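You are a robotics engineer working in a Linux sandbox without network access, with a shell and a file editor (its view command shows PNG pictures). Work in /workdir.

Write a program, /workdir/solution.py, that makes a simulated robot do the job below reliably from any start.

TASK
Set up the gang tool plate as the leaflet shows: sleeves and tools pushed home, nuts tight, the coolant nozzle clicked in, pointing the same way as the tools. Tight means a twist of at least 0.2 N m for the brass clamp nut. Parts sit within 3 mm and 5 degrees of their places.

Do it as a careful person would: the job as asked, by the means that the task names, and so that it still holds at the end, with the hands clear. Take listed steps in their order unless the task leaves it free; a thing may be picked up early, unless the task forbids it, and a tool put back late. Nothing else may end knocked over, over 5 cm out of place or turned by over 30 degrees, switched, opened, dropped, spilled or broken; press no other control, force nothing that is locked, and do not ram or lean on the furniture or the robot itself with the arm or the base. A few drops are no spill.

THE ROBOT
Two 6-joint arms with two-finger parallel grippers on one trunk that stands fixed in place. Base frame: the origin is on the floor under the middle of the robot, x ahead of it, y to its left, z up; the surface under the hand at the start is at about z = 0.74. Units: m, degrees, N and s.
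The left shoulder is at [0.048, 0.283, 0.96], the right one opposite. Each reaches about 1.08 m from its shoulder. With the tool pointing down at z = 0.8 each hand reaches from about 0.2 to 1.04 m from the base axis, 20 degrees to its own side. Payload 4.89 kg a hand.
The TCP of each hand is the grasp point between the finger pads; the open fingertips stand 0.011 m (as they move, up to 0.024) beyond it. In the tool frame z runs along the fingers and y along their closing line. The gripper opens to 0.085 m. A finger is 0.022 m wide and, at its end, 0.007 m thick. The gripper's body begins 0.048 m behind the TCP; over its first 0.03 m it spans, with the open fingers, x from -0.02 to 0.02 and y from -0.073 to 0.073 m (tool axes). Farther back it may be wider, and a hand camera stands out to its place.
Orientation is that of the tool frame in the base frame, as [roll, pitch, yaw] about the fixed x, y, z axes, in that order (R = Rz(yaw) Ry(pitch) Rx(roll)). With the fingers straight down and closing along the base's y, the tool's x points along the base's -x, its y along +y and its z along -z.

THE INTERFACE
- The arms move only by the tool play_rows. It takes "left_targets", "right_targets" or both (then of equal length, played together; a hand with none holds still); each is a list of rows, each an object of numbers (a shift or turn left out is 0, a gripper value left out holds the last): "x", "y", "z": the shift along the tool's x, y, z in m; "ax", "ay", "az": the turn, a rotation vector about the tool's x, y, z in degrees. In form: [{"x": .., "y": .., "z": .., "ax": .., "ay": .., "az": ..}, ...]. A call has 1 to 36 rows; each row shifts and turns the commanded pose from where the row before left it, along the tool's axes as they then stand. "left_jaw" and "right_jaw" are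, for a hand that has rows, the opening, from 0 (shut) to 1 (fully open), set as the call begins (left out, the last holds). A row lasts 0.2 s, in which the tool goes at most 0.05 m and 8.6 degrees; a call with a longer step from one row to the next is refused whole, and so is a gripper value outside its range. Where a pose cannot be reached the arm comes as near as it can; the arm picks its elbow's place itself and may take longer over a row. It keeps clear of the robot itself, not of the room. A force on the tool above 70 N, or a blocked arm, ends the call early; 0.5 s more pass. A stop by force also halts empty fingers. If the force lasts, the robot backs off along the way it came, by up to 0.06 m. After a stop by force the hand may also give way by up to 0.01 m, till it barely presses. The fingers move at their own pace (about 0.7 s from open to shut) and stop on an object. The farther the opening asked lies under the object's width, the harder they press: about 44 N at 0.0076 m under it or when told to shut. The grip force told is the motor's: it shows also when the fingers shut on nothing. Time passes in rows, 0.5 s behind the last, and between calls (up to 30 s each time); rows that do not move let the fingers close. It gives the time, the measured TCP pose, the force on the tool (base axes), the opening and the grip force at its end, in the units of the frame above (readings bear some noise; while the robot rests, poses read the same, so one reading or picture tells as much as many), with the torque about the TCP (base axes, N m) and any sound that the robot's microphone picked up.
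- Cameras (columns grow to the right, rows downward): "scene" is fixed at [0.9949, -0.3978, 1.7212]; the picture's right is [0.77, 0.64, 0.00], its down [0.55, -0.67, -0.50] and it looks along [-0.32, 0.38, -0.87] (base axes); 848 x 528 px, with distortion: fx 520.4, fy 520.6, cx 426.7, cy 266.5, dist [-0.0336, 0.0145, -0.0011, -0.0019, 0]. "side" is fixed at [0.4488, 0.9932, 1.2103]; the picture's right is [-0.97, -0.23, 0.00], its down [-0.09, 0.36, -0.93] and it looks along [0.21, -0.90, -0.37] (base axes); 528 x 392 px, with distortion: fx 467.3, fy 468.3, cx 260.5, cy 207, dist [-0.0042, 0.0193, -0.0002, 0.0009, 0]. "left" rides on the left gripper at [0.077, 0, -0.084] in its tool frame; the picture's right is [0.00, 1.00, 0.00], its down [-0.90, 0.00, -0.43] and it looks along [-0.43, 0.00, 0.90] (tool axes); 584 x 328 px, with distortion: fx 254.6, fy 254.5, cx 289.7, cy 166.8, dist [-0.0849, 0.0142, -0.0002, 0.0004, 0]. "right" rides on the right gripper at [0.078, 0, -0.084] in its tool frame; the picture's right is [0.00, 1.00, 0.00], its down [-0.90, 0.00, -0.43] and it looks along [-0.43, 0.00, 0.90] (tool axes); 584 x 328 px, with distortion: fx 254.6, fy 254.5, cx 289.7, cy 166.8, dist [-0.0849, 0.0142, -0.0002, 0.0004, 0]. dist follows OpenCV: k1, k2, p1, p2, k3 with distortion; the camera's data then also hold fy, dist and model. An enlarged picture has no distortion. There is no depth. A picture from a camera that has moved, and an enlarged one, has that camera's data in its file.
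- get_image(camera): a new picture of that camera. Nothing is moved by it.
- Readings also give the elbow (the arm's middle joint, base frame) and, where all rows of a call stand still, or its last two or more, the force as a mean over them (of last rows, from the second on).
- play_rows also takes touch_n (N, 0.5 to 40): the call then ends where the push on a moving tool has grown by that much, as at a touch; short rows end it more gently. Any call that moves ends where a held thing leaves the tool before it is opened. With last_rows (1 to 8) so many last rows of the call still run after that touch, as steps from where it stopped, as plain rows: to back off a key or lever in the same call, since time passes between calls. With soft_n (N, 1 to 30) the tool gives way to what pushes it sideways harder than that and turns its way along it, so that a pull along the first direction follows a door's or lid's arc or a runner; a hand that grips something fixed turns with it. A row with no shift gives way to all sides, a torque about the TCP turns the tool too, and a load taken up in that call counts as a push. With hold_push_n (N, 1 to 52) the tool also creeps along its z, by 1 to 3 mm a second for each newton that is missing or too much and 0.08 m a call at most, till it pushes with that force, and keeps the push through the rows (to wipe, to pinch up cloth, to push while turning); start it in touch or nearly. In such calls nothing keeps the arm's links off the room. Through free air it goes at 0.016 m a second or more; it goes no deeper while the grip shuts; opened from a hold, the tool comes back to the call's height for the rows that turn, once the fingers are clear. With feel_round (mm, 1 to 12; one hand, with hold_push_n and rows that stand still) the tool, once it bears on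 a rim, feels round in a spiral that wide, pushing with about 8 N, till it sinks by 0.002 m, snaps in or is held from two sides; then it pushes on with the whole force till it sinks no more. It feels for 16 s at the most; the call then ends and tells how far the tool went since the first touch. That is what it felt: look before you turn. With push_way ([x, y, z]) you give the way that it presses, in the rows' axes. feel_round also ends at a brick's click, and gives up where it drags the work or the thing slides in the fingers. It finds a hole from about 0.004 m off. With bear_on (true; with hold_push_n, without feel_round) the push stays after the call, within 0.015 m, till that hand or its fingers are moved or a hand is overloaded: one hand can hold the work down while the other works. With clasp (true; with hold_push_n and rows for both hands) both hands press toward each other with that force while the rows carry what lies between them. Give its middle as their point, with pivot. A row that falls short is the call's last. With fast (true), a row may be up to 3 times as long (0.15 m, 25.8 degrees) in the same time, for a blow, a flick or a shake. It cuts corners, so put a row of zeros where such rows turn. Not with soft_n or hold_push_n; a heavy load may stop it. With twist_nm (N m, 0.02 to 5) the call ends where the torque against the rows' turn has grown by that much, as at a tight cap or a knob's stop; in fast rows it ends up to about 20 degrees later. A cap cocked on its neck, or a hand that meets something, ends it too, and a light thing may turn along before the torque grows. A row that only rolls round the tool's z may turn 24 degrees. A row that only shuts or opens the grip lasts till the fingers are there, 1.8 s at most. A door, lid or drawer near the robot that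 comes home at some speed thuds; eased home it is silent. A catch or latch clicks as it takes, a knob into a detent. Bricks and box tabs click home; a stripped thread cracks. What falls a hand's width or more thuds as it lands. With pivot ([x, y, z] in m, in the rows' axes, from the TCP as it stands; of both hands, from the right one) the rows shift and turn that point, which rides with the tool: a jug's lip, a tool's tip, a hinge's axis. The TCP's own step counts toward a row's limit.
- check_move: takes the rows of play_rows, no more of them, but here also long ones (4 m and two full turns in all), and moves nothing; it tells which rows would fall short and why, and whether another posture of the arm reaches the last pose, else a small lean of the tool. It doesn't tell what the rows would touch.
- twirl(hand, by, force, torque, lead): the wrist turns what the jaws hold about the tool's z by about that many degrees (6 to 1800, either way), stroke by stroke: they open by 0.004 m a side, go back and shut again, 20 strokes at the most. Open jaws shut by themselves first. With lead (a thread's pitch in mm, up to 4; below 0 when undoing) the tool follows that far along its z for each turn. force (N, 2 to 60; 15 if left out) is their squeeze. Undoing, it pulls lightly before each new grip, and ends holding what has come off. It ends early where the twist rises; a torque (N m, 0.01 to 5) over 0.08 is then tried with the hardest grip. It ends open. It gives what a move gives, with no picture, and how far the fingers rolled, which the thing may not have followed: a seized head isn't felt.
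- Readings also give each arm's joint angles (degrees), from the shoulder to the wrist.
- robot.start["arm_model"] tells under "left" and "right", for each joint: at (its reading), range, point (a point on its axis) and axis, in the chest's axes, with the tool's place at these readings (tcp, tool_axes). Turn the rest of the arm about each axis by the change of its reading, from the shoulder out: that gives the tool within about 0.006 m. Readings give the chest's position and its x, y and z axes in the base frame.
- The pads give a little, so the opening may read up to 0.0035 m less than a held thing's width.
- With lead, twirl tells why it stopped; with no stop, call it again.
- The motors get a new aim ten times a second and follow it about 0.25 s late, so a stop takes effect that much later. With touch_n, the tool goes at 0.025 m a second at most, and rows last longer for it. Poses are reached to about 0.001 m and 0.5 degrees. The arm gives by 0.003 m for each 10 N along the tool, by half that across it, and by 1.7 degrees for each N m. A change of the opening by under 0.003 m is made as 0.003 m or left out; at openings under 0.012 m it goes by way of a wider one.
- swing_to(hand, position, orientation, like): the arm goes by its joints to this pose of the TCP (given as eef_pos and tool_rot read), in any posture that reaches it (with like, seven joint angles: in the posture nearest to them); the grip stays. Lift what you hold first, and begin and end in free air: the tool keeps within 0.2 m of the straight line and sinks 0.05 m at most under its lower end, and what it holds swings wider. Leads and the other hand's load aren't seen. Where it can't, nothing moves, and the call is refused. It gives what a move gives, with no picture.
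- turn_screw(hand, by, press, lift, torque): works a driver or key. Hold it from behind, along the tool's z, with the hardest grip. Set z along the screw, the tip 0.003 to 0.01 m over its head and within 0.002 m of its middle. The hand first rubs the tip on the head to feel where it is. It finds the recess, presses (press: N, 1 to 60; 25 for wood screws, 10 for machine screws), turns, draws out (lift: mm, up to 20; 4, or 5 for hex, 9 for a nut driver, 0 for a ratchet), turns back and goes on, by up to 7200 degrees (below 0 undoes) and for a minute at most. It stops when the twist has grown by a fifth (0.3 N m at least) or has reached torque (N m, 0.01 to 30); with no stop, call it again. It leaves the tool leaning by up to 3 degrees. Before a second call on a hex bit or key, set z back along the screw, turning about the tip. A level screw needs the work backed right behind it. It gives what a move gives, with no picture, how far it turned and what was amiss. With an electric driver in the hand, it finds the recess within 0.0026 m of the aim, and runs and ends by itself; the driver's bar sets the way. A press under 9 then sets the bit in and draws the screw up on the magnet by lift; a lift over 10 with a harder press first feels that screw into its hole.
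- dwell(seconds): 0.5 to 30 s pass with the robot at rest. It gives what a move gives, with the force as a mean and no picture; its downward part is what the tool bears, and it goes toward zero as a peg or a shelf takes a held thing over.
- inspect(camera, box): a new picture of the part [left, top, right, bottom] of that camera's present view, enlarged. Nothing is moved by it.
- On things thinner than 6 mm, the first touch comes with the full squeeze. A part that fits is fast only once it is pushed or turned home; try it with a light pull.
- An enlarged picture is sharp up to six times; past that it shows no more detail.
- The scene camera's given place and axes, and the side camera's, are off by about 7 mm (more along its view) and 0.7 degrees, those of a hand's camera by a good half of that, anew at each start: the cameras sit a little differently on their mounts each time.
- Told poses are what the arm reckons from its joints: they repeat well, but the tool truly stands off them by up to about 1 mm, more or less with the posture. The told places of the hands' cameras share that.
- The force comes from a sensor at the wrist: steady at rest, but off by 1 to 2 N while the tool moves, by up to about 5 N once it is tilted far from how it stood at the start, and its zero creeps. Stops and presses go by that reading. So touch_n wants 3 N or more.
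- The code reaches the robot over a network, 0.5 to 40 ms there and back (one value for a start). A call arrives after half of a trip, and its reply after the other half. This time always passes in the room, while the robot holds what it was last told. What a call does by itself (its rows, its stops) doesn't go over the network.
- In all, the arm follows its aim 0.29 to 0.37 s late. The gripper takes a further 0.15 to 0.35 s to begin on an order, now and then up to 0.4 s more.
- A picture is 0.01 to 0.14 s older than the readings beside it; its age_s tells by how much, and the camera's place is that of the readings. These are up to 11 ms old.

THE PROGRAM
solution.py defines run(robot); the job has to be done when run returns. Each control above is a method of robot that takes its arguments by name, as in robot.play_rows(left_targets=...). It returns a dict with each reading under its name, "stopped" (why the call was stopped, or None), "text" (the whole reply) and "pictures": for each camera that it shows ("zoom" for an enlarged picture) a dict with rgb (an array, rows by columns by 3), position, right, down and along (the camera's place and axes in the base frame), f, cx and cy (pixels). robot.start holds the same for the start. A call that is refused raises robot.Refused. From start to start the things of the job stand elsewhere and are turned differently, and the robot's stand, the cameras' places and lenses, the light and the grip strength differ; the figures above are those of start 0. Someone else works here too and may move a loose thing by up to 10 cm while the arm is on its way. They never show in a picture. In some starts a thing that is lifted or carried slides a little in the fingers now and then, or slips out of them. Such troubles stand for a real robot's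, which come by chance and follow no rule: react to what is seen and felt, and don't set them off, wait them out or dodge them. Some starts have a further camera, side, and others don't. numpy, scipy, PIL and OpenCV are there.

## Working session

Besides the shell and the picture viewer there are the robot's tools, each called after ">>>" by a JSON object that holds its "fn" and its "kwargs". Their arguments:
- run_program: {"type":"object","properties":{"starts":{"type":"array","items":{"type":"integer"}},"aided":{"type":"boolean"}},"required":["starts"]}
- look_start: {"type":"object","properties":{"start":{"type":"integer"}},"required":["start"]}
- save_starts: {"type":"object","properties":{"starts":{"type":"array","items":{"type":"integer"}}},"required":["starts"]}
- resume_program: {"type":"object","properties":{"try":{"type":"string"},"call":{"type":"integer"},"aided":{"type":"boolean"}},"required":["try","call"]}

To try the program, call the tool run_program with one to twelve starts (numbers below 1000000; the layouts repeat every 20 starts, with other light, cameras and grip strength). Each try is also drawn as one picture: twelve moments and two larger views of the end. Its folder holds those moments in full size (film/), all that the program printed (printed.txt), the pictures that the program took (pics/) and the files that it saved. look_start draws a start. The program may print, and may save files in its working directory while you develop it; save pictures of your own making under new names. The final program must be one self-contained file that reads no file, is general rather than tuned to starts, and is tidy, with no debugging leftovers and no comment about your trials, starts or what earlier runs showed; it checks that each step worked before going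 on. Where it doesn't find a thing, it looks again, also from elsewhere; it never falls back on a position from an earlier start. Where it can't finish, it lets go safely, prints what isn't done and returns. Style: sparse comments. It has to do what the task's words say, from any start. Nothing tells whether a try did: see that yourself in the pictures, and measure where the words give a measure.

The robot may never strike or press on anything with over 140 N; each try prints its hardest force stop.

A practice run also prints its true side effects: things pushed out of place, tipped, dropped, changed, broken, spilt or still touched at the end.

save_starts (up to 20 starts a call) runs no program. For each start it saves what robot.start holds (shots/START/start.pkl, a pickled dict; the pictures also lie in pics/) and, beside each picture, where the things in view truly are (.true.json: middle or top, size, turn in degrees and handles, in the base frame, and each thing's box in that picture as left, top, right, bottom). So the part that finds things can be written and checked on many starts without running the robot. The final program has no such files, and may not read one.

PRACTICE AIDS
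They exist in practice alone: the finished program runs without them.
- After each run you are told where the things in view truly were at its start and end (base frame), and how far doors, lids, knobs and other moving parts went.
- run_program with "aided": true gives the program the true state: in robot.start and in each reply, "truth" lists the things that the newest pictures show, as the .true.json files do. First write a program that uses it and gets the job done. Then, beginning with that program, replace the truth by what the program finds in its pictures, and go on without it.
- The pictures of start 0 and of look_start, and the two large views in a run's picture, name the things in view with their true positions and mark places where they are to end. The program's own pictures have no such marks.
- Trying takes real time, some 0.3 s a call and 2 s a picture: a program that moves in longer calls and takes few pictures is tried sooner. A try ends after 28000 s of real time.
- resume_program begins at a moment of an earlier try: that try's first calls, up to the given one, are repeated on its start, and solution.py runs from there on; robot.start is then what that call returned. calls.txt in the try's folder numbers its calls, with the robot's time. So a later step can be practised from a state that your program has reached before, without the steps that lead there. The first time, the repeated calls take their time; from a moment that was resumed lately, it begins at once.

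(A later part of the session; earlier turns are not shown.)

```bash
cd /workdir && cat src/g_eyes.py src/c_arm.py dev/hook.py mk.sh
```

```text
# ---------------------------------------------------------------- looking

class Moved(Trouble):
    """Something is not where it was, so the step has to be planned anew."""


LOOKOUTS = (
    ((0.5, 0.5, 1.1, 20), (0.7, 0.5, 1.1, 12), (0.82, 0.42, 1.08, -5), (0.8, 0.12, 1.08, -8),
     (0.68, 0.12, 1.1, 10), (0.5, 0.12, 1.1, 20)),
    ((0.45, 0.32, 1.06, 15), (0.6, 0.62, 1.06, 5), (0.8, 0.58, 1.06, 0), (0.76, 0.28, 1.06, -15),
     (0.72, 0.0, 1.06, 0), (0.62, 0.3, 1.06, 15), (0.56, -0.02, 1.06, 10)),
)


class Eyes:
    """Moves the hands about above the bench and keeps track of what their cameras show."""

    def __init__(self, robot):
        self.rig, self.bench = Rig(robot), Bench()
        self.planner = Planner(self.bench, self.rig.arms)
        self.duds = []

    def hand(self, arm, jaw=None):
        if arm.hold is None:
            return empty_hand(round(max(arm.width, jaw or 0), 3))
        return Hand(arm.hold.width, SHAPES[arm.kind], arm.hold.G)

    def travel(self, arm, goal, jaw=None):
        for other in self.rig.arms:
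            if other is not arm:
                self.park(other)
        self.fly(arm, goal, jaw)

    def fly(self, arm, goal, jaw=None):
        stations = self.planner.way(arm, goal, self.hand(arm, jaw))
        if jaw is not None and stations[0][2, 3] > arm.aim[2, 3] + 0.005:
            arm.move(stations[0])
        stopped = arm.move(*stations, speed=0.04 if arm.hold is None else 0.025, jaw=jaw)
        if arm.hold is not None and not arm.holding:
            raise Trouble(f"the {arm.kind} has slipped out of the fingers")
        if not stopped and arm.astray(goal):
            arm.resync()
            stopped = arm.move(goal, speed=0.01, touch_n=10)
        if stopped or arm.astray(goal):
            arm.resync()
            raise Trouble(f"the {arm.name} hand didn't get there: {stopped}")

    def park(self, arm):
        place = pose((0.42, 0.56 * arm.side, 1.08), down(180))
        if apart(arm.aim, place) > 0.01:
            self.fly(arm, place)

    def calibrate(self, arm):
        for x, y in ((0.55, 0.3), (0.6, 0.1), (0.65, 0.45)):
            self.travel(arm, pose((x, y * arm.side, 1.1), down(180, -10)))
            views = []
            for width in (0.02, 0.05, OPEN):
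                arm.grip(width)
                views.append(arm.view(apply(arm.pose, pad_shape(width).edges[:, :3])))
            correction = calibrate(views)
            LOG("calibrate", arm.name, correction)
            if correction is not None:
                arm.correction = correction
                return

    def missing(self):
        have = collections.Counter([part.kind for part in self.bench.loose] + [kind for kind, _ in self.bench.mounted])
        return collections.Counter(kind for kind, _ in STEPS) - have

    def survey(self):
        views, self.duds = [], []
        for lookouts in LOOKOUTS:
            for arm in self.rig.arms:
                for x, y, z, lean in lookouts:
                    self.travel(arm, pose((x, y * arm.side, z), down(180, lean)), OPEN)
                    views.append(self.scan(arm))
            self.bench.chart(views)
            LOG("survey", self, views)
            if self.bench.plate is not None and self.bench.easels and not self.missing():
                break

    def scan(self, arm):
        """Brings the list of loose parts up to date from one wide view."""
        bench, view = self.bench, arm.view()
        for part in list(bench.loose):
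            shown = painted_share(view, part.kind, part.T, bench.screen(part.T[:3, 3], part), 0.9)
            if shown is not None and shown < 0.15 and filled_share(view, part.kind, part.T) < 0.6:
                LOG("gone", part.kind, part.T, view=view)
                bench.loose.remove(part)
        blind = view.own_hand.copy()
        blind[:2], blind[-2:], blind[:, :2], blind[:, -2:] = True, True, True, True
        ground = (view.bare > 0) | (bench.plate is not None and view.covered(PLATE, bench.plate))
        for colour in ("blue", "red", "green", "bronze", "gold", "dark"):
            kinds = [kind for kind, patch in PATCHES.items() if patch[0] == colour]
            sizes = min(PATCHES[kind][2] for kind in kinds), max(PATCHES[kind][3] for kind in kinds)
            tried = []
            while len(tried) < 8 and any(self.missing()[kind] for kind in kinds):
                known = bench.known_pixels(view)
                places = [at for at in blotches(view, view.masks[colour] & ~known & ~view.own_hand, *sizes,
                                                ground | known, widened(blind, 2))
                          if all(np.linalg.norm(at - p) > 0.015 for p in tried)
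                          and sum(np.linalg.norm(at - p) < 0.02 for p in self.duds) < 3]
                if not places:
                    break
                tried.append(places[0])
                if self.identify(arm, kinds, places[0]) is None:
                    self.duds.append(places[0])
        return view

    def identify(self, arm, kinds, at, known=None):
        """Takes a close look at a patch of colour and enters the part that it belongs to."""
        bench = self.bench
        view = arm.view(ring(at, 0.045 if kinds[-1] in ("holder", "sleeve", "nut") else 0.075))
        part, score = bench.read(view, kinds, at, known)
        LOG("identify", kinds, at, part, score, view=view)
        if score < (0.54 if known is None else 0.45):
            return None
        bench.loose = [p for p in bench.loose if p is not known and np.linalg.norm(p.middle - part.middle) > 0.018
                       and not (p.kind == part.kind and p.kind not in ("holder", "sleeve", "nut"))] + [part]
        return part

    def look(self, arm, around=None):
        """A picture for which the held part, if there is one, has been measured anew."""
        if arm.hold is None:
            return arm.view(around)
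        if not arm.holding:
            raise Trouble(f"the {arm.kind} has slipped out of the fingers")
        shape = SHAPES[arm.kind]
        if around is None:
            view = arm.view()
        else:
            view = arm.view(np.vstack([around, apply(arm.held, shape.hull())]))
            T, score = fit_held(view, arm.kind, arm.held, arm.pose)
            LOG("held", arm.kind, score, difference(inv(arm.pose) @ T, arm.hold.G), view=view, T=T)
            if score < 0.35:
                raise Trouble(f"the {arm.kind} sits oddly in the fingers")
            arm.hold = arm.hold._replace(G=inv(arm.pose) @ T)
        view.carries(shape, arm.held)
        return view

    def watch_plate(self, view, play=0.005, turns=1):
        """Updates the plate's pose; tells whether it is still about where it was."""
        T, score = self.bench.fit_plate(view, self.bench.plate, play, turns)
        LOG("plate", score, difference(T, self.bench.plate), view=view, T=T)
        if score > 0.42:
            self.bench.plate = T
        return score > 0.42

    def seek_plate(self, arm):
        x, y, _ = self.bench.plate[:3, 3]
        views, before = [], self.bench.plate
        for dx, dy in ((-0.1, 0.08), (-0.1, -0.08), (-0.2, 0)):
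            T = pose((min(x + dx, 0.72), y + dy, 1.06), down(180))
            if arm.reaches(T):
                self.travel(arm, T)
                views.append(self.look(arm))
        if views:
            self.bench.find_plate(views)
        if not views or self.bench.plate is None:
            self.bench.plate = before
            raise Trouble("the plate is not to be seen")

    def measure(self, view, step):
        """The pose on the plate of a part that has been put on; None if it isn't there."""
        (kind, _), bench = step, self.bench
        goal, (sign, length, _) = bench.seat(*step), ENTRIES[kind]
        screen = Shape().add(bench.assembly(step), bench.plate, edges=False)
        out = np.outer(np.arange(0, length, 0.5) * MM, -sign * goal[:3, 2])
        swivels = kind == "nozzle" and painted_share(view, kind, goal, screen) is not None
        starts = [slide(view, SHAPES[kind], goal @ pose(R=turn(Z, a)), out, 0.001, screen)[0]
                  for a in (range(-24, 25, 6) if swivels else [0])]
        twist = 6 if swivels else 2 if kind == "holder" else 0.01
        slack = (0.3, 0.6, 3, 1.0, 0.6, twist) if kind in BORED else (0.2, 0.2, 3, 0.3, 0.3, twist)
        starts += [goal, max((shifted(goal, d) for d in out[::2]),
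                             key=lambda T: painted_share(view, kind, T, screen, 0.08) or 0.0)]
        fits = [fit([view], SHAPES[kind], T, slack, goal[:3, :3], 0.0015, screen) for T in starts]
        T, score, shown = max(((T, score, painted_share(view, kind, T, screen, 0.08)) for T, score in fits),
                              key=lambda found: found[1] + (found[2] or 0.0))
        LOG("measure", step, score, shown, inv(goal) @ T, view=view, T=T)
        score += 0.2 * (step in bench.mounted)
        there = score > (0.52 if kind == "holder" else 0.3) and score + (0.6 if shown is None else shown) > 1.05
        return inv(bench.plate) @ T if there else None


def fit_held(view, kind, T, tool):
    """The pose of a held part, which can only have slid along the pads and turned between them."""
    shape, frame = SHAPES[kind], tool[:3, :3]
    if kind != "holder":
        frame = np.stack([T[:3, 2], tool[:3, 1], np.cross(T[:3, 2], tool[:3, 1])], 1)
    roll = 3 if kind == "nozzle" else 0.05
    steady = fit([view], shape, T, (0.7, 0.2, 0.3, roll, 0.4, 0.3), frame, 0.0015)
    if steady[1] > 0.66:
        return steady
    pads, sight = tool @ pose((0, 0, fingertip(view.width) - 0.01)), unit(T[:3, 3] - view.eye)
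    shifts = grid((tool[:3, 0], 0.01, 0.001), (tool[:3, 2], 0.012, 0.001))
    tried = [slide(view, shape, pads @ pose(R=turn(Y, a)) @ inv(pads) @ T, shifts, 0.001) for a in range(-36, 37, 4)]
    slid = max((fit([view], shape, start, (2, 0.2, 2, roll, 3, 0.3), frame, 0.0015)
                for start in [steady[0]] + [T for T, _ in sorted(tried, key=lambda found: -found[1])[:3]]),
               key=lambda found: found[1] - 15 * abs(difference(found[0], T)[:3] @ sight))
    return slid if slid[1] > steady[1] + 0.15 else steady


# ---------------------------------------------------------------- arms

def posture(side, T):
    """The arm's heading, wrist roll, stretch (m short of straight) and wrist points; None if out of reach."""
    base = np.array([0.06, 0.42 * side, 0.96])
    wrist = T[:3, 3] - 0.242 * T[:3, 2]
    d = wrist - base
    radius = np.hypot(d[0], d[1])
    if radius < 0.28:
        return None
    way = heading(d) + side * np.degrees(np.arcsin(0.134 / radius))
    across = level(way + 90)
    link = np.cross(T[:3, 2], across)
    if np.linalg.norm(link) < 0.45:
        return None
    link = unit(link)
    inner = wrist - 0.1 * link
    housing = inner + 0.134 * side * across
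    spare = 0.817 - np.linalg.norm(housing - base)
    roll = np.degrees(np.arctan2(np.cross(-link, T[:3, 0]) @ -T[:3, 2], -link @ T[:3, 0]))
    if spare < 0.003 or abs(roll) > 171:
        return None
    return way, roll, spare, np.array([wrist, inner, housing])


class Arm:
    def __init__(self, rig, name):
        self.rig, self.name, self.side = rig, name, 1 if name == "left" else -1
        self.aim = self.pose
        self.correction = np.eye(4)
        self.kind = self.hold = None        # what the hand holds, and how
        picture = rig.robot.start["pictures"][name]
        self.lens = View(picture)
        self.mount = inv(self.pose) @ self.lens.told

    def reading(self, key):
        return self.rig.last[f"{self.name}_{key}"]

    @property
    def pose(self):
        R = Rotation.from_euler("xyz", self.reading("tool_rot"), degrees=True).as_matrix()
        return pose(self.reading("eef_pos"), R)

    @property
    def width(self):
        return float(np.clip(self.reading("grip_width"), 0, 0.086))

    @property
    def force(self):
        return np.array(self.reading("force"), float)

    @property
    def holding(self):
        return self.hold is not None and -0.005 < self.width - self.hold.width < 0.003

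    @property
    def held(self):
        return self.pose @ self.hold.G

    def reaches(self, T):
        return posture(self.side, T) is not None

    def route(self, A, B, speed=0.04, spin=8.0):
        """Poses from A to B, turning the way that the wrist allows."""
        ends = posture(self.side, A), posture(self.side, B)
        yaw = rotvec(B[:3, :3] @ A[:3, :3].T)[2]
        if None not in ends:
            yaw = ends[1][0] + ends[1][1] - ends[0][0] - ends[0][1]
        rest = rotvec(A[:3, :3].T @ turn(Z, -yaw) @ B[:3, :3])
        whole = np.linalg.norm(A[:3, :3].T @ Z * yaw + rest)
        if np.linalg.norm(rest) > 5:
            whole = abs(yaw) + np.linalg.norm(rest)
        n = int(max(1, np.ceil(np.linalg.norm(B[:3, 3] - A[:3, 3]) / speed), np.ceil(whole / spin)))
        return [pose(A[:3, 3] + t * (B[:3, 3] - A[:3, 3]),
                     turn(Z, t * yaw) @ A[:3, :3] @ turn(rest, t * np.linalg.norm(rest)))
                for t in np.arange(1, n + 1) / n]

    def play(self, poses, jaw=None, **options):
        """Plays the poses as rows; gives the reason if the call was stopped."""
        if jaw is not None:
            options[f"{self.name}_jaw"] = float(np.clip(jaw / OPEN, 0, 1))
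        for first in range(0, len(poses), 36):
            path = [self.aim] + poses[first:first + 36]
            steps = [inv(A) @ B for A, B in zip(path, path[1:])]
            rows = [dict(zip(("x", "y", "z", "ax", "ay", "az"), np.r_[T[:3, 3], rotvec(T[:3, :3])].round(7).tolist()))
                    for T in steps]
            stopped = self.rig.call("play_rows", **{f"{self.name}_targets": rows}, **options)["stopped"]
            self.aim = path[-1]
            if stopped:
                self.aim, row = self.pose, re.search(r"row (\d+).*on the row's line", stopped)
                if row and int(row[1]) < len(path):
                    A, B = path[int(row[1]) - 1:int(row[1]) + 1]
                    way = unit(B[:3, 3] - A[:3, 3])
                    if np.linalg.norm(difference(A, B)[3:]) < 0.005:
                        self.aim = shifted(B, way * ((self.aim[:3, 3] - B[:3, 3]) @ way))
                return stopped
        return None

    def astray(self, T):
        error = difference(self.pose, T)
        return np.linalg.norm(error[:3]) > 0.004 or np.linalg.norm(error[3:]) > 0.02

    def resync(self):
        self.aim = self.pose

    def move(self, *stations, speed=0.04, spin=8.0, **options):
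        poses = [self.aim]
        for T in stations:
            if not np.allclose(T, poses[-1], atol=1e-6):
                poses += poses[-1:] * (len(poses) > 1) + self.route(poses[-1], T, speed, spin)
        return self.play(poses[1:] or poses, **options)

    def shift(self, d, **options):
        return self.move(shifted(self.aim, d), **options)

    def grip(self, width):
        self.play([self.aim], jaw=width)

    def settle(self, point, target, approach, tolerance=0.00025):
        """Brings a point of the tool's frame onto target; small errors need a run-up along approach."""
        for _ in range(3):
            error = target - apply(self.pose, point)
            if np.linalg.norm(error - approach * (error @ approach)) < tolerance and abs(error @ approach) < 0.001:
                return
            goal = shifted(self.aim, error)
            if self.play([shifted(goal, -0.004 * approach), shifted(goal, -0.002 * approach), goal]):
                raise Trouble("the hand was stopped while lining up")

    def view(self, around=None):
        """A picture from the hand's camera, enlarged to the given points if there are any."""
        if around is None:
            picture = self.rig.robot.get_image(camera=self.name)["pictures"][self.name]
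        else:
            self.lens.T = self.pose @ self.mount
            uv, size = self.lens.project(around), self.lens.size
            r2 = np.minimum((((uv - self.lens.centre) / self.lens.f) ** 2).sum(1, keepdims=True), 2.0)
            uv = np.clip(self.lens.centre + (uv - self.lens.centre) * (1 - 0.075 * r2), 0, size)
            share = np.clip(((np.ptp(uv, axis=0) + 24) / size).max(), 0.2, 1.0)
            corner = np.clip((uv.min(0) + uv.max(0) - share * size) / 2, 0, size * (1 - share))
            box = np.round(np.r_[corner, corner + share * size]).astype(int).tolist()
            picture = self.rig.robot.inspect(camera=self.name, box=box)["pictures"]["zoom"]
        return View(picture, self.correction, self.pose, self.width)


class Rig:
    def __init__(self, robot):
        self.robot, self.last, self.clicked = robot, robot.start, False
        self.left, self.right = Arm(self, "left"), Arm(self, "right")
        self.arms = [self.left, self.right]

    def call(self, control, **arguments):
        try:
            self.last = getattr(self.robot, control)(**arguments)
        except self.robot.Refused as refusal:
            raise Trouble(f"{control} was refused: {refusal}") from None
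        self.clicked |= any(word in self.last["text"] for word in ("snap", "click"))
        return self.last


import pickle, os, time as _time
DBG={'n':0,'job':None,'t0':_time.time()}
LOGF=open('log.txt','w')
def fmt(T): return str(np.round(T[:3,3]*1e3,1))+str(np.round(Rotation.from_matrix(T[:3,:3]).as_euler('xyz',degrees=True),1))
np.set_printoptions(suppress=True,linewidth=200)
def save_view(view,tag='v',**k):
    DBG['n']+=1; name='%03d_%s'%(DBG['n'],tag)
    d={k:v for k,v in view.__dict__.items() if k not in('smooth','screen','blurs','own_hand','masks','bare')}
    d['rgb']=cv2.imencode('.png',d['rgb'])[1]; d['extra']=k
    pickle.dump(d,open(name+'.pkl','wb'))
    return name[:3]
def _txt(a):
    if isinstance(a,Part): return f'{a.kind}{fmt(a.T)}{"C" if a.cradled else a.floor}'
    if isinstance(a,np.ndarray):
        if a.shape==(4,4): return fmt(a)
        if a.shape==(6,): return str(np.round(a[:3]*1e3,1))+str(np.round(np.degrees(a[3:]),1))
        return str(a.round(3))
    if isinstance(a,(float,np.floating)): return '%.3g'%a
    return str(a).replace('\n',' / ')
def _state(job):
    b=job.bench
    return dict(bench=dict(b.__dict__,loose=[(p.kind,p.T,p.floor,p.cradled) for p in b.loose]),done=list(job.done),cal=[a.correction for a in job.rig.arms],
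                aim=[a.aim for a in job.rig.arms],load=[(a.kind,a.hold and tuple(a.hold)) for a in job.rig.arms])
def LOG(tag,*a,view=None,**k):
    job=DBG['job']; n='   '
    if tag=='survey':
        n=','.join(save_view(v,'wide') for v in a[1] if not hasattr(v,'saved') and not setattr(v,'saved',1)); a=(dict(job.missing()),job.bench.plate,*job.bench.easels)
    if view is not None:
        b=job.bench; k['scene']=dict(plate=b.plate,mounted=dict(b.mounted),loose=[(p.kind,p.T) for p in b.loose],held=[(x.kind,x.held) for x in job.rig.arms if x.hold is not None])
        k['args']=[(x.kind,x.T,x.floor,x.cradled) if isinstance(x,Part) else x for x in a]; n=save_view(view,tag,**k)
    if tag in('survey','pick','detour','plate_move','trouble','moved'): pickle.dump(_state(job),open('state_%d.pkl'%DBG['calls'],'wb'))
    print(n,'c%d t%.0f'%(DBG['calls'],job.rig.last['t']),tag,*[_txt(x) for x in a],file=LOGF,flush=True)
class _Count:
    def __init__(s,r): s._r=r; DBG['calls']=0
    def __getattr__(s,k):
        v=getattr(s._r,k)
        if k in('start','Refused'): return v
        def f(**kw):
            DBG['calls']+=1; return v(**kw)
        return f
import warnings; warnings.simplefilter('ignore')
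def run(robot):
    robot=_Count(robot)
    if 'pictures' not in robot.start or 'left' not in robot.start['pictures'] or RESUME:
        robot.start['pictures']={h:robot.get_image(camera=h)['pictures'][h] for h in ('left','right')}
    job=DBG['job']=Job(robot)
    if RESUME:
        S=pickle.load(open(RESUME,'rb')); job.bench.__dict__.update(S['bench']); job.bench.loose=[Part(*p) for p in job.bench.loose]; job.done=S['done']
        for a,c,m,l in zip(job.rig.arms,S['cal'],S['aim'],S['load']): a.correction=c; a.aim=m; a.kind=l[0]; a.hold=l[1] and Hold(*l[1])
        job.calibrate=lambda arm:None
    if ONLY:
        job.done=[s for s in STEPS if s[0] not in ONLY]; rv=job.review; job.review=lambda steps:rv([s for s in steps if s[0] in ONLY])
    real_attempt=job.attempt
    def attempt(*a):
        if (_time.time()-DBG['t0']>LIMIT or sum(job.failures.values())>MAXFAIL) and not isinstance(a[0],Arm): job.failures[a[0]]+=99; print('dev limit'); return
        return real_attempt(*a)
    job.attempt=attempt
    try: job.run()
    finally: print('calls',DBG['calls'],'t',job.rig.last['t'],'real',round(_time.time()-DBG['t0']),'fail',{(f'{k[0][:3]}{k[1]}' if isinstance(k,tuple) and len(k)==2 else 'stage' if isinstance(k,tuple) else 'arm'):round(v,1) for k,v in job.failures.items() if v})
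RESUME=ONLY=None
LIMIT=9000
MAXFAIL=7
#!/bin/bash
cd /workdir; cat src/[a-y]_*.py dev/hook.py > solution.py
[ -n "$1" ] && echo "RESUME='/workdir/runs/$1'" >> solution.py
python -m pyflakes solution.py 2>/dev/null | grep -v redefinition; python -c "import ast;ast.parse(open('solution.py').read())"; wc -l solution.py
```

```bash
cd /workdir && cat src/a_geom.py
```

```text
"""Sets up the gang tool plate: holders, sleeves, tools, nuts, coolant nozzle."""
import collections
import contextlib
import functools
import itertools
import re

import cv2
import numpy as np
from scipy.ndimage import gaussian_filter
from scipy.spatial.transform import Rotation

MM = 1e-3
TABLE = 0.74
X, Y, Z = np.eye(3)


class Trouble(Exception):
    """A step did not work out."""


# ---------------------------------------------------------------- poses

def unit(v):
    return np.asarray(v, float) / (np.linalg.norm(v) + 1e-12)


def turn(axis, degrees):
    return cv2.Rodrigues(unit(axis) * np.radians(degrees))[0]


def pose(p=(0, 0, 0), R=None):
    T = np.eye(4)
    T[:3, 3] = p
    if R is not None:
        T[:3, :3] = R
    return T


def inv(T):
    return pose(-T[:3, :3].T @ T[:3, 3], T[:3, :3].T)


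def apply(T, P):
    return np.asarray(P, float) @ T[:3, :3].T + T[:3, 3]


def shifted(T, d):
    return pose(T[:3, 3] + d, T[:3, :3])


def flat(x, y, yaw, z=TABLE):
    return pose((x, y, z), turn(Z, yaw))


def heading(v):
    return np.degrees(np.arctan2(v[1], v[0]))


def level(yaw):
    return np.array([np.cos(np.radians(yaw)), np.sin(np.radians(yaw)), 0.0])


def ring(at, radius):
    return [at + radius * level(a) for a in range(0, 360, 30)]


def wrap(degrees):
    return (degrees + 180) % 360 - 180


def rotvec(R):
    return np.degrees(Rotation.from_matrix(R).as_rotvec())


def angle(a, b):
    return np.degrees(np.arccos(np.clip(unit(a) @ unit(b), -1, 1)))


def swing(a, b):
    """The least rotation that takes direction a to b."""
    axis = np.cross(a, b)
    if np.linalg.norm(axis) < 1e-9:
        axis = np.cross(a, (0.3, 0.5, 0.8))
    return turn(axis, angle(a, b))


def down(yaw, lean=0.0):
    """Fingers down, camera side towards yaw; lean tips the fingers towards that side."""
    return turn(Z, yaw) @ np.diag([1.0, -1.0, -1.0]) @ turn(Y, lean)


def apart(A, B):
    return np.linalg.norm(A[:2, 3] - B[:2, 3])


# ---------------------------------------------------------------- shapes (given in mm, kept in m)

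class Shape:
    """Boxes and cylinders with the edges that a camera can see of them."""

    def __init__(self):
        self.edges = np.zeros((0, 13))      # point, tangent, two face normals, rounding
        self.sides = []                     # cylinder walls, outlined anew for each view
        self.solids = []                    # (frame, half sizes, is round)

    def edge(self, P, T, n1, n2, rounding):
        columns = [np.broadcast_to(v, np.shape(P)) for v in (np.asarray(P) * MM, T, n1, n2)]
        self.edges = np.vstack([self.edges, np.hstack(columns + [np.full((len(P), 1), rounding * MM)])])
        return self

    def line(self, a, b, n1, n2, rounding=0.0, step=2.0):
        a, b = np.array(a, float), np.array(b, float)
        n = max(2, int(np.linalg.norm(b - a) / step))
        return self.edge(a + np.outer((np.arange(n) + 0.5) / n, b - a), unit(b - a), n1, n2, rounding)

    def rim(self, centre, normal, diameter, rounding=0.0, hole=False):
        R = swing(Z, normal)
        t = np.linspace(0, 2 * np.pi, 48 if hole else int(np.clip(2 * diameter, 12, 48)), endpoint=False)
        out = np.outer(np.cos(t), R[:, 0]) + np.outer(np.sin(t), R[:, 1])
        return self.edge(centre + out * diameter / 2, np.cross(R[:, 2], out), -out if hole else out,
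                         R[:, 2], rounding)

    def box(self, centre, size, rounding=None, step=2.0):
        c, h, E = np.array(centre, float), np.array(size, float) / 2, np.eye(3)
        self.solids.append((pose(c * MM), h * MM, False))
        if rounding is not None:
            for i, a, b in itertools.product(range(3), (-1, 1), (-1, 1)):
                n1, n2 = a * E[(i + 1) % 3], b * E[(i + 2) % 3]
                mid, half = c + h * (n1 + n2), E[i] * (h[i] - 1.5)
                self.line(mid - half, mid + half, n1, n2, rounding, step)
        return self

    def rod(self, a, b, diameter, rims=(None, None), end_diameter=None, outline=True):
        a, b = np.array(a, float), np.array(b, float)
        d2, length = end_diameter or diameter, np.linalg.norm(b - a)
        r = (diameter + d2) / 4
        self.solids.append((pose((a + b) / 2 * MM, swing(Z, b - a)), np.array([r, r, length / 2]) * MM, True))
        if outline:
            self.sides.append((a * MM, b * MM, diameter / 2 * MM, d2 / 2 * MM))
        for centre, normal, d, rounding in ((a, a - b, diameter, rims[0]), (b, b - a, d2, rims[1])):
            if rounding is not None:
                self.rim(centre, unit(normal), d, rounding)
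        return self

    def add(self, other, T, edges=True):
        self.solids += [(T @ F, h, is_round) for F, h, is_round in other.solids]
        if edges:
            E = other.edges.copy()
            E[:, :12] = (E[:, :12].reshape(-1, 3) @ T[:3, :3].T).reshape(-1, 12)
            E[:, :3] += T[:3, 3]
            self.edges = np.vstack([self.edges, E])
            self.sides += [(apply(T, a), apply(T, b), r1, r2) for a, b, r1, r2 in other.sides]
        return self

    def hides(self, eye, P, grow=0.0):
        hidden = np.zeros(len(P), bool)
        for F, half, is_round in self.solids:
            o, d = (eye - F[:3, 3]) @ F[:3, :3], (P - eye) @ F[:3, :3] + 1e-12
            h = half + grow
            t1, t2 = (-h - o) / d, (h - o) / d
            near, far = np.minimum(t1, t2).max(1), np.maximum(t1, t2).min(1)
            if is_round:
                a, b = (d[:, :2] ** 2).sum(1), d[:, :2] @ o[:2]
                root = np.sqrt(np.maximum(b * b - a * (o[:2] @ o[:2] - h[0] ** 2), 0))
                near, far = np.maximum(near, (-b - root) / a), np.minimum(far, (-b + root) / a)
            hidden |= (near < far) & (near < 1) & (far > 0)
        return hidden

    def visible(self, eye):
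        """Edge points seen from eye, their tangents, and which of them lie on the outline."""
        P, T, n1, n2, rounding = np.split(self.edges, [3, 6, 9, 12], axis=1)
        d1, d2 = ((eye - P) * n1).sum(1, keepdims=True), ((eye - P) * n2).sum(1, keepdims=True)
        crease = (d1 > 0) & (d2 > 0)
        m = np.where(crease, n1 + n2, abs(d2) * n1 + abs(d1) * n2)
        P = P + rounding * (m / (np.linalg.norm(m, axis=1, keepdims=True) + 1e-12) - n1 - n2)
        front = ((d1 > 0) | (d2 > 0))[:, 0]
        P, T, outline = [P[front]], [T[front]], [~crease[front, 0]]
        for a, b, r1, r2 in self.sides:
            axis, length = unit(b - a), np.linalg.norm(b - a)
            w = eye - a - axis * ((eye - a) @ axis)
            k = r1 / (np.linalg.norm(w) + 1e-9)
            if k < 0.7:
                n = max(3, int(length / 0.0013))
                s = np.linspace(0.0015 / length, 1 - 0.0015 / length, n)[:, None]
                for side in (-1, 1):
                    out = unit(w) * k + side * np.cross(axis, unit(w)) * np.sqrt(1 - k * k)
                    run = b - a + out * (r2 - r1)
                    P.append(a + out * r1 + s * run)
                    T.append(np.tile(unit(run), (n, 1)))
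                    outline.append(np.ones(n, bool))
        P, T, outline = np.vstack(P), np.vstack(T), np.concatenate(outline)
        seen = ~self.hides(eye, P, -0.0006)
        return P[seen], T[seen], outline[seen]

    def distance(self, P):
        best = np.full(len(P), 1.0)
        for F, half, is_round in self.solids:
            q = abs((P - F[:3, 3]) @ F[:3, :3])
            if is_round:
                q = np.stack([np.hypot(q[:, 0], q[:, 1]) - half[0], q[:, 2] - half[2]], 1)
            else:
                q = q - half
            best = np.minimum(best, np.linalg.norm(np.maximum(q, 0), axis=1) + np.minimum(q.max(1), 0))
        return best

    def corners(self):
        """For each solid, points whose hull encloses it."""
        ring = np.array([level(a) * 1.04 + s * Z for a in range(0, 360, 30) for s in (-1, 1)])
        cube = np.array(list(itertools.product((-1, 1), repeat=3)))
        return [apply(F, (ring if is_round else cube) * half) for F, half, is_round in self.solids]

    def hull(self):
        return np.vstack(self.corners())

    def points(self, step=0.007):
        """Points all over the surface."""
        cloud = []
        for F, half, is_round in self.solids:
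            axes = [np.linspace(-1, 1, int(np.ceil(2 * h / step)) + 1) for h in half]
            G = np.stack(np.meshgrid(*axes), -1).reshape(-1, 3)
            G = G[abs(G).max(1) > 0.999]
            if is_round:
                G[:, :2] *= (abs(G[:, :2]).max(1) / (np.linalg.norm(G[:, :2], axis=1) + 1e-9))[:, None]
            cloud.append(apply(F, G * half))
        return np.vstack(cloud)


# Plate: x runs from T1 to the nozzle's port, the tools point along -y.
STUDS = [(-103 + 66 * i, -9) for i in range(4)]
PORT = (135, 12, 16)
PLATE = Shape().box((0, 0, 8), (310, 70, 16), 1.1, step=3).rim(PORT, Z, 8.4, 0.4, hole=True)
for _x, _y in STUDS:
    PLATE.rod((_x, _y, 16), (_x, _y, 69.5), 5.8).rim((_x, _y, 70.5), Z, 3.9).rod((_x, 11, 16), (_x, 11, 25), 5.8)

STUD_HOLE = (14, -9)
BORE = (-7, -20, 22)
HOLDER = Shape().box((0, 0, 20), (46, 40, 40), 0.8)
HOLDER.rim((*STUD_HOLE, 40), Z, 7.0, 0.5, hole=True).rim((*STUD_HOLE, 0), -Z, 7.0, 0.5, hole=True)
HOLDER.rim((14, 11, 0), -Z, 7.0, 0.5, hole=True)
HOLDER.rim(BORE, -Y, 16.2, 0.5, hole=True).rim((-7, 20, 22), Y, 16.2, 0.5, hole=True)

# Sleeves and tools: the origin is at the shoulder, z is the way that they are pushed in.
SLEEVE = Shape().rod((0, 0, -12), (0, 0, 0), 24, (1.0, 1.0)).rod((0, 0, 0), (0, 0, 34), 15.8, (None, 1.2))
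SLEEVE.rim((0, 0, -12), -Z, 10.0, 0.4, hole=True)


def tool_shape(*working_end):
    shape = Shape().rod((0, 0, -14), (0, 0, 0), 20, (1.0, 1.0)).rod((0, 0, 0), (0, 0, 30), 9.9, (None, 1.2))
    for start, end, d1, d2 in working_end:
        shape.rod((0, 0, -start), (0, 0, -end), d1, end_diameter=d2)
    return shape


TOOLS = {
    "red": tool_shape((14, 42, 8, 8), (42, 50, 14, 14)),
    "yellow": tool_shape((14, 36, 8, 8), (36, 42, 8, 3), (42, 47, 3, 3)),
    "blue": tool_shape((14, 67, 8, 8)),
    "green": tool_shape((14, 36, 8, 8), (36, 41, 15, 15), (41, 49, 15, 2)),
}
LEAFLET_ORDER = ("red", "yellow", "blue", "green")
BORED = ("sleeve", *TOOLS)          # these slide into a level bore

NUT = Shape().rod((0, 0, 5), (0, 0, 16), 24.8, (0.6, 1.0)).rod((0, 0, 0), (0, 0, 5), 14, (0.6, None))
NUT.rim((0, 0, 16), Z, 6.4, 0.8, hole=True).rim((0, 0, 0), -Z, 6.4, 0.8, hole=True)

# Nozzle: the origin is under the brass body, z is up the body, the jet points along x.
NOZZLE = Shape().rod((0, 0, 0), (0, 0, 30), 20, (0.6, 1.5)).rod((0, 0, 0), (0, 0, -9), 7.9, (None, 1.2))
NOZZLE.rod((0, 0, 30), (0, 0, 46), 9.6).rod((34, 0, 77.2), (49.2, 0, 74.6), 12.2, (None, 0.3), 4)
for _a, _b in (((0, 46), (3.5, 65)), ((3.5, 65), (13.5, 76)), ((13.5, 76), (34, 78))):
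    NOZZLE.rod((_a[0], 0, _a[1]), (_b[0], 0, _b[1]), 13, outline=False)

SHAPES = {"plate": PLATE, "holder": HOLDER, "sleeve": SLEEVE, "nut": NUT, "nozzle": NOZZLE, **TOOLS}
CLOUDS = {kind: shape.points(0.005) for kind, shape in SHAPES.items()}

# Easel: the origin is the middle of the leaflet's lower edge, x points behind it.
LEAFLET = Shape().box((75, 0, 148.5), (150, 426, 297))
for _a, _b, _n in (((213, 0), (213, 297), Y), ((-213, 0), (-213, 297), -Y),
                   ((-213, 0), (213, 0), -Z), ((-213, 297), (213, 297), Z)):
    LEAFLET.line((0, *_a), (0, *_b), -X, _n, step=6)
EASEL = Shape().add(LEAFLET, pose(R=turn(Y, 26)))


def seat(kind, station=0, holder=None):
    """Where a part ends up, in the plate's frame; holder is where that station's holder sits."""
    if kind == "nozzle":
        return pose(np.array(PORT) * MM, turn(Z, -90))
    x, y = STUDS[station]
    if kind == "nut":
        return pose(np.array([x, y, 56]) * MM)
    if holder is None or kind == "holder":
        holder = pose(np.array([x - STUD_HOLE[0], y - STUD_HOLE[1], 16]) * MM)
    if kind == "holder":
        return holder
    sleeve = holder @ pose(np.array(BORE) * MM, turn(X, -90) @ turn(Z, 90))
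    return sleeve if kind == "sleeve" else sleeve @ pose((0, 0, -0.012))


def lying(height, dip=0.0):
    return pose((0, 0, height), turn(Y, 90 + dip))


# The ways in which a part can lie on a level support, the usual one first.
RESTS = {
    "holder": [pose((0, 0, h), R) @ pose((0, 0, -0.02)) for R, h in (
        (np.eye(3), 0.02), (turn(X, 90), 0.02), (turn(X, -90), 0.02),
        (turn(Y, 90), 0.023), (turn(Y, -90), 0.023), (turn(Y, 180), 0.02))],
    "nut": [pose(), lying(0.0124), pose((0, 0, 0.016), turn(Y, 180))],
    "sleeve": [lying(0.0119, 6.9), pose((0, 0, 0.012)), pose((0, 0, 0.034), turn(Y, 180))],
    "nozzle": [lying(0.01) @ pose(R=turn(Z, roll)) for roll in (82, -82)],
    **{colour: [lying(0.01)] for colour in TOOLS},
}
TEETER = lying(0.01) @ pose(R=turn(Z, 167))         # let go like this, a nozzle rolls onto its usual side
CRADLE = lying(0.03)
BOARD = 0.01


# ---------------------------------------------------------------- the hand's shape

OPEN = 0.085


def fingertip(width):
    """How far the fingertips stand beyond the TCP at this opening."""
    return 0.011 + np.sqrt(0.0575 ** 2 - (width / 2 - 0.0055) ** 2) - 0.044


def finger_shape(width):
    w, tip = width / MM / 2, fingertip(width) / MM
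    shape = Shape()
    for s in (-1, 1):
        shape.box((0, s * (w + 3.5), tip - 20), (22, 7, 36)).box((0, s * (w + 3.5), tip - 2), (15, 7, 4))
        shape.box((0, s * (w + 10), tip - 23), (16, 7, 34))
        shape.box((0, s * (w + 17), tip - 49), (28, 34, 22))
    return shape


def hand_shape(width):
    shape = finger_shape(width).box((0, 0, -66), (40, 146, 36)).box((-45, 0, -106), (26, 40, 50))
    return shape.rod((0, 0, -78), (0, 0, -200), 86).box((80, 0, -102), (44, 34, 44))


def pad_shape(width):
    """The finger pads' edges, for finding the camera's place on the hand."""
    w, tip = width / MM / 2, fingertip(width) / MM
    shape = Shape()
    for s in (-1, 1):
        y0, y1 = s * w, s * (w + 6.6)
        shape.line((-11, y0, tip - 7), (-11, y0, tip - 34), -X, -s * Y, step=1)
        shape.line((-5, y0, tip), (5, y0, tip), Z, -s * Y, step=1)
        shape.line((11, y1, tip - 7), (11, y1, tip - 30), X, s * Y, step=1)
        shape.line((11, y0 + s, tip), (11, y1 - s, tip), X, Z, 5.0, step=0.5)
        shape.line((11, y0 + 2.5 * s, tip - 37.5), (11, y1 - s, tip - 37.5), X, -Z, step=0.4)
    return shape
```

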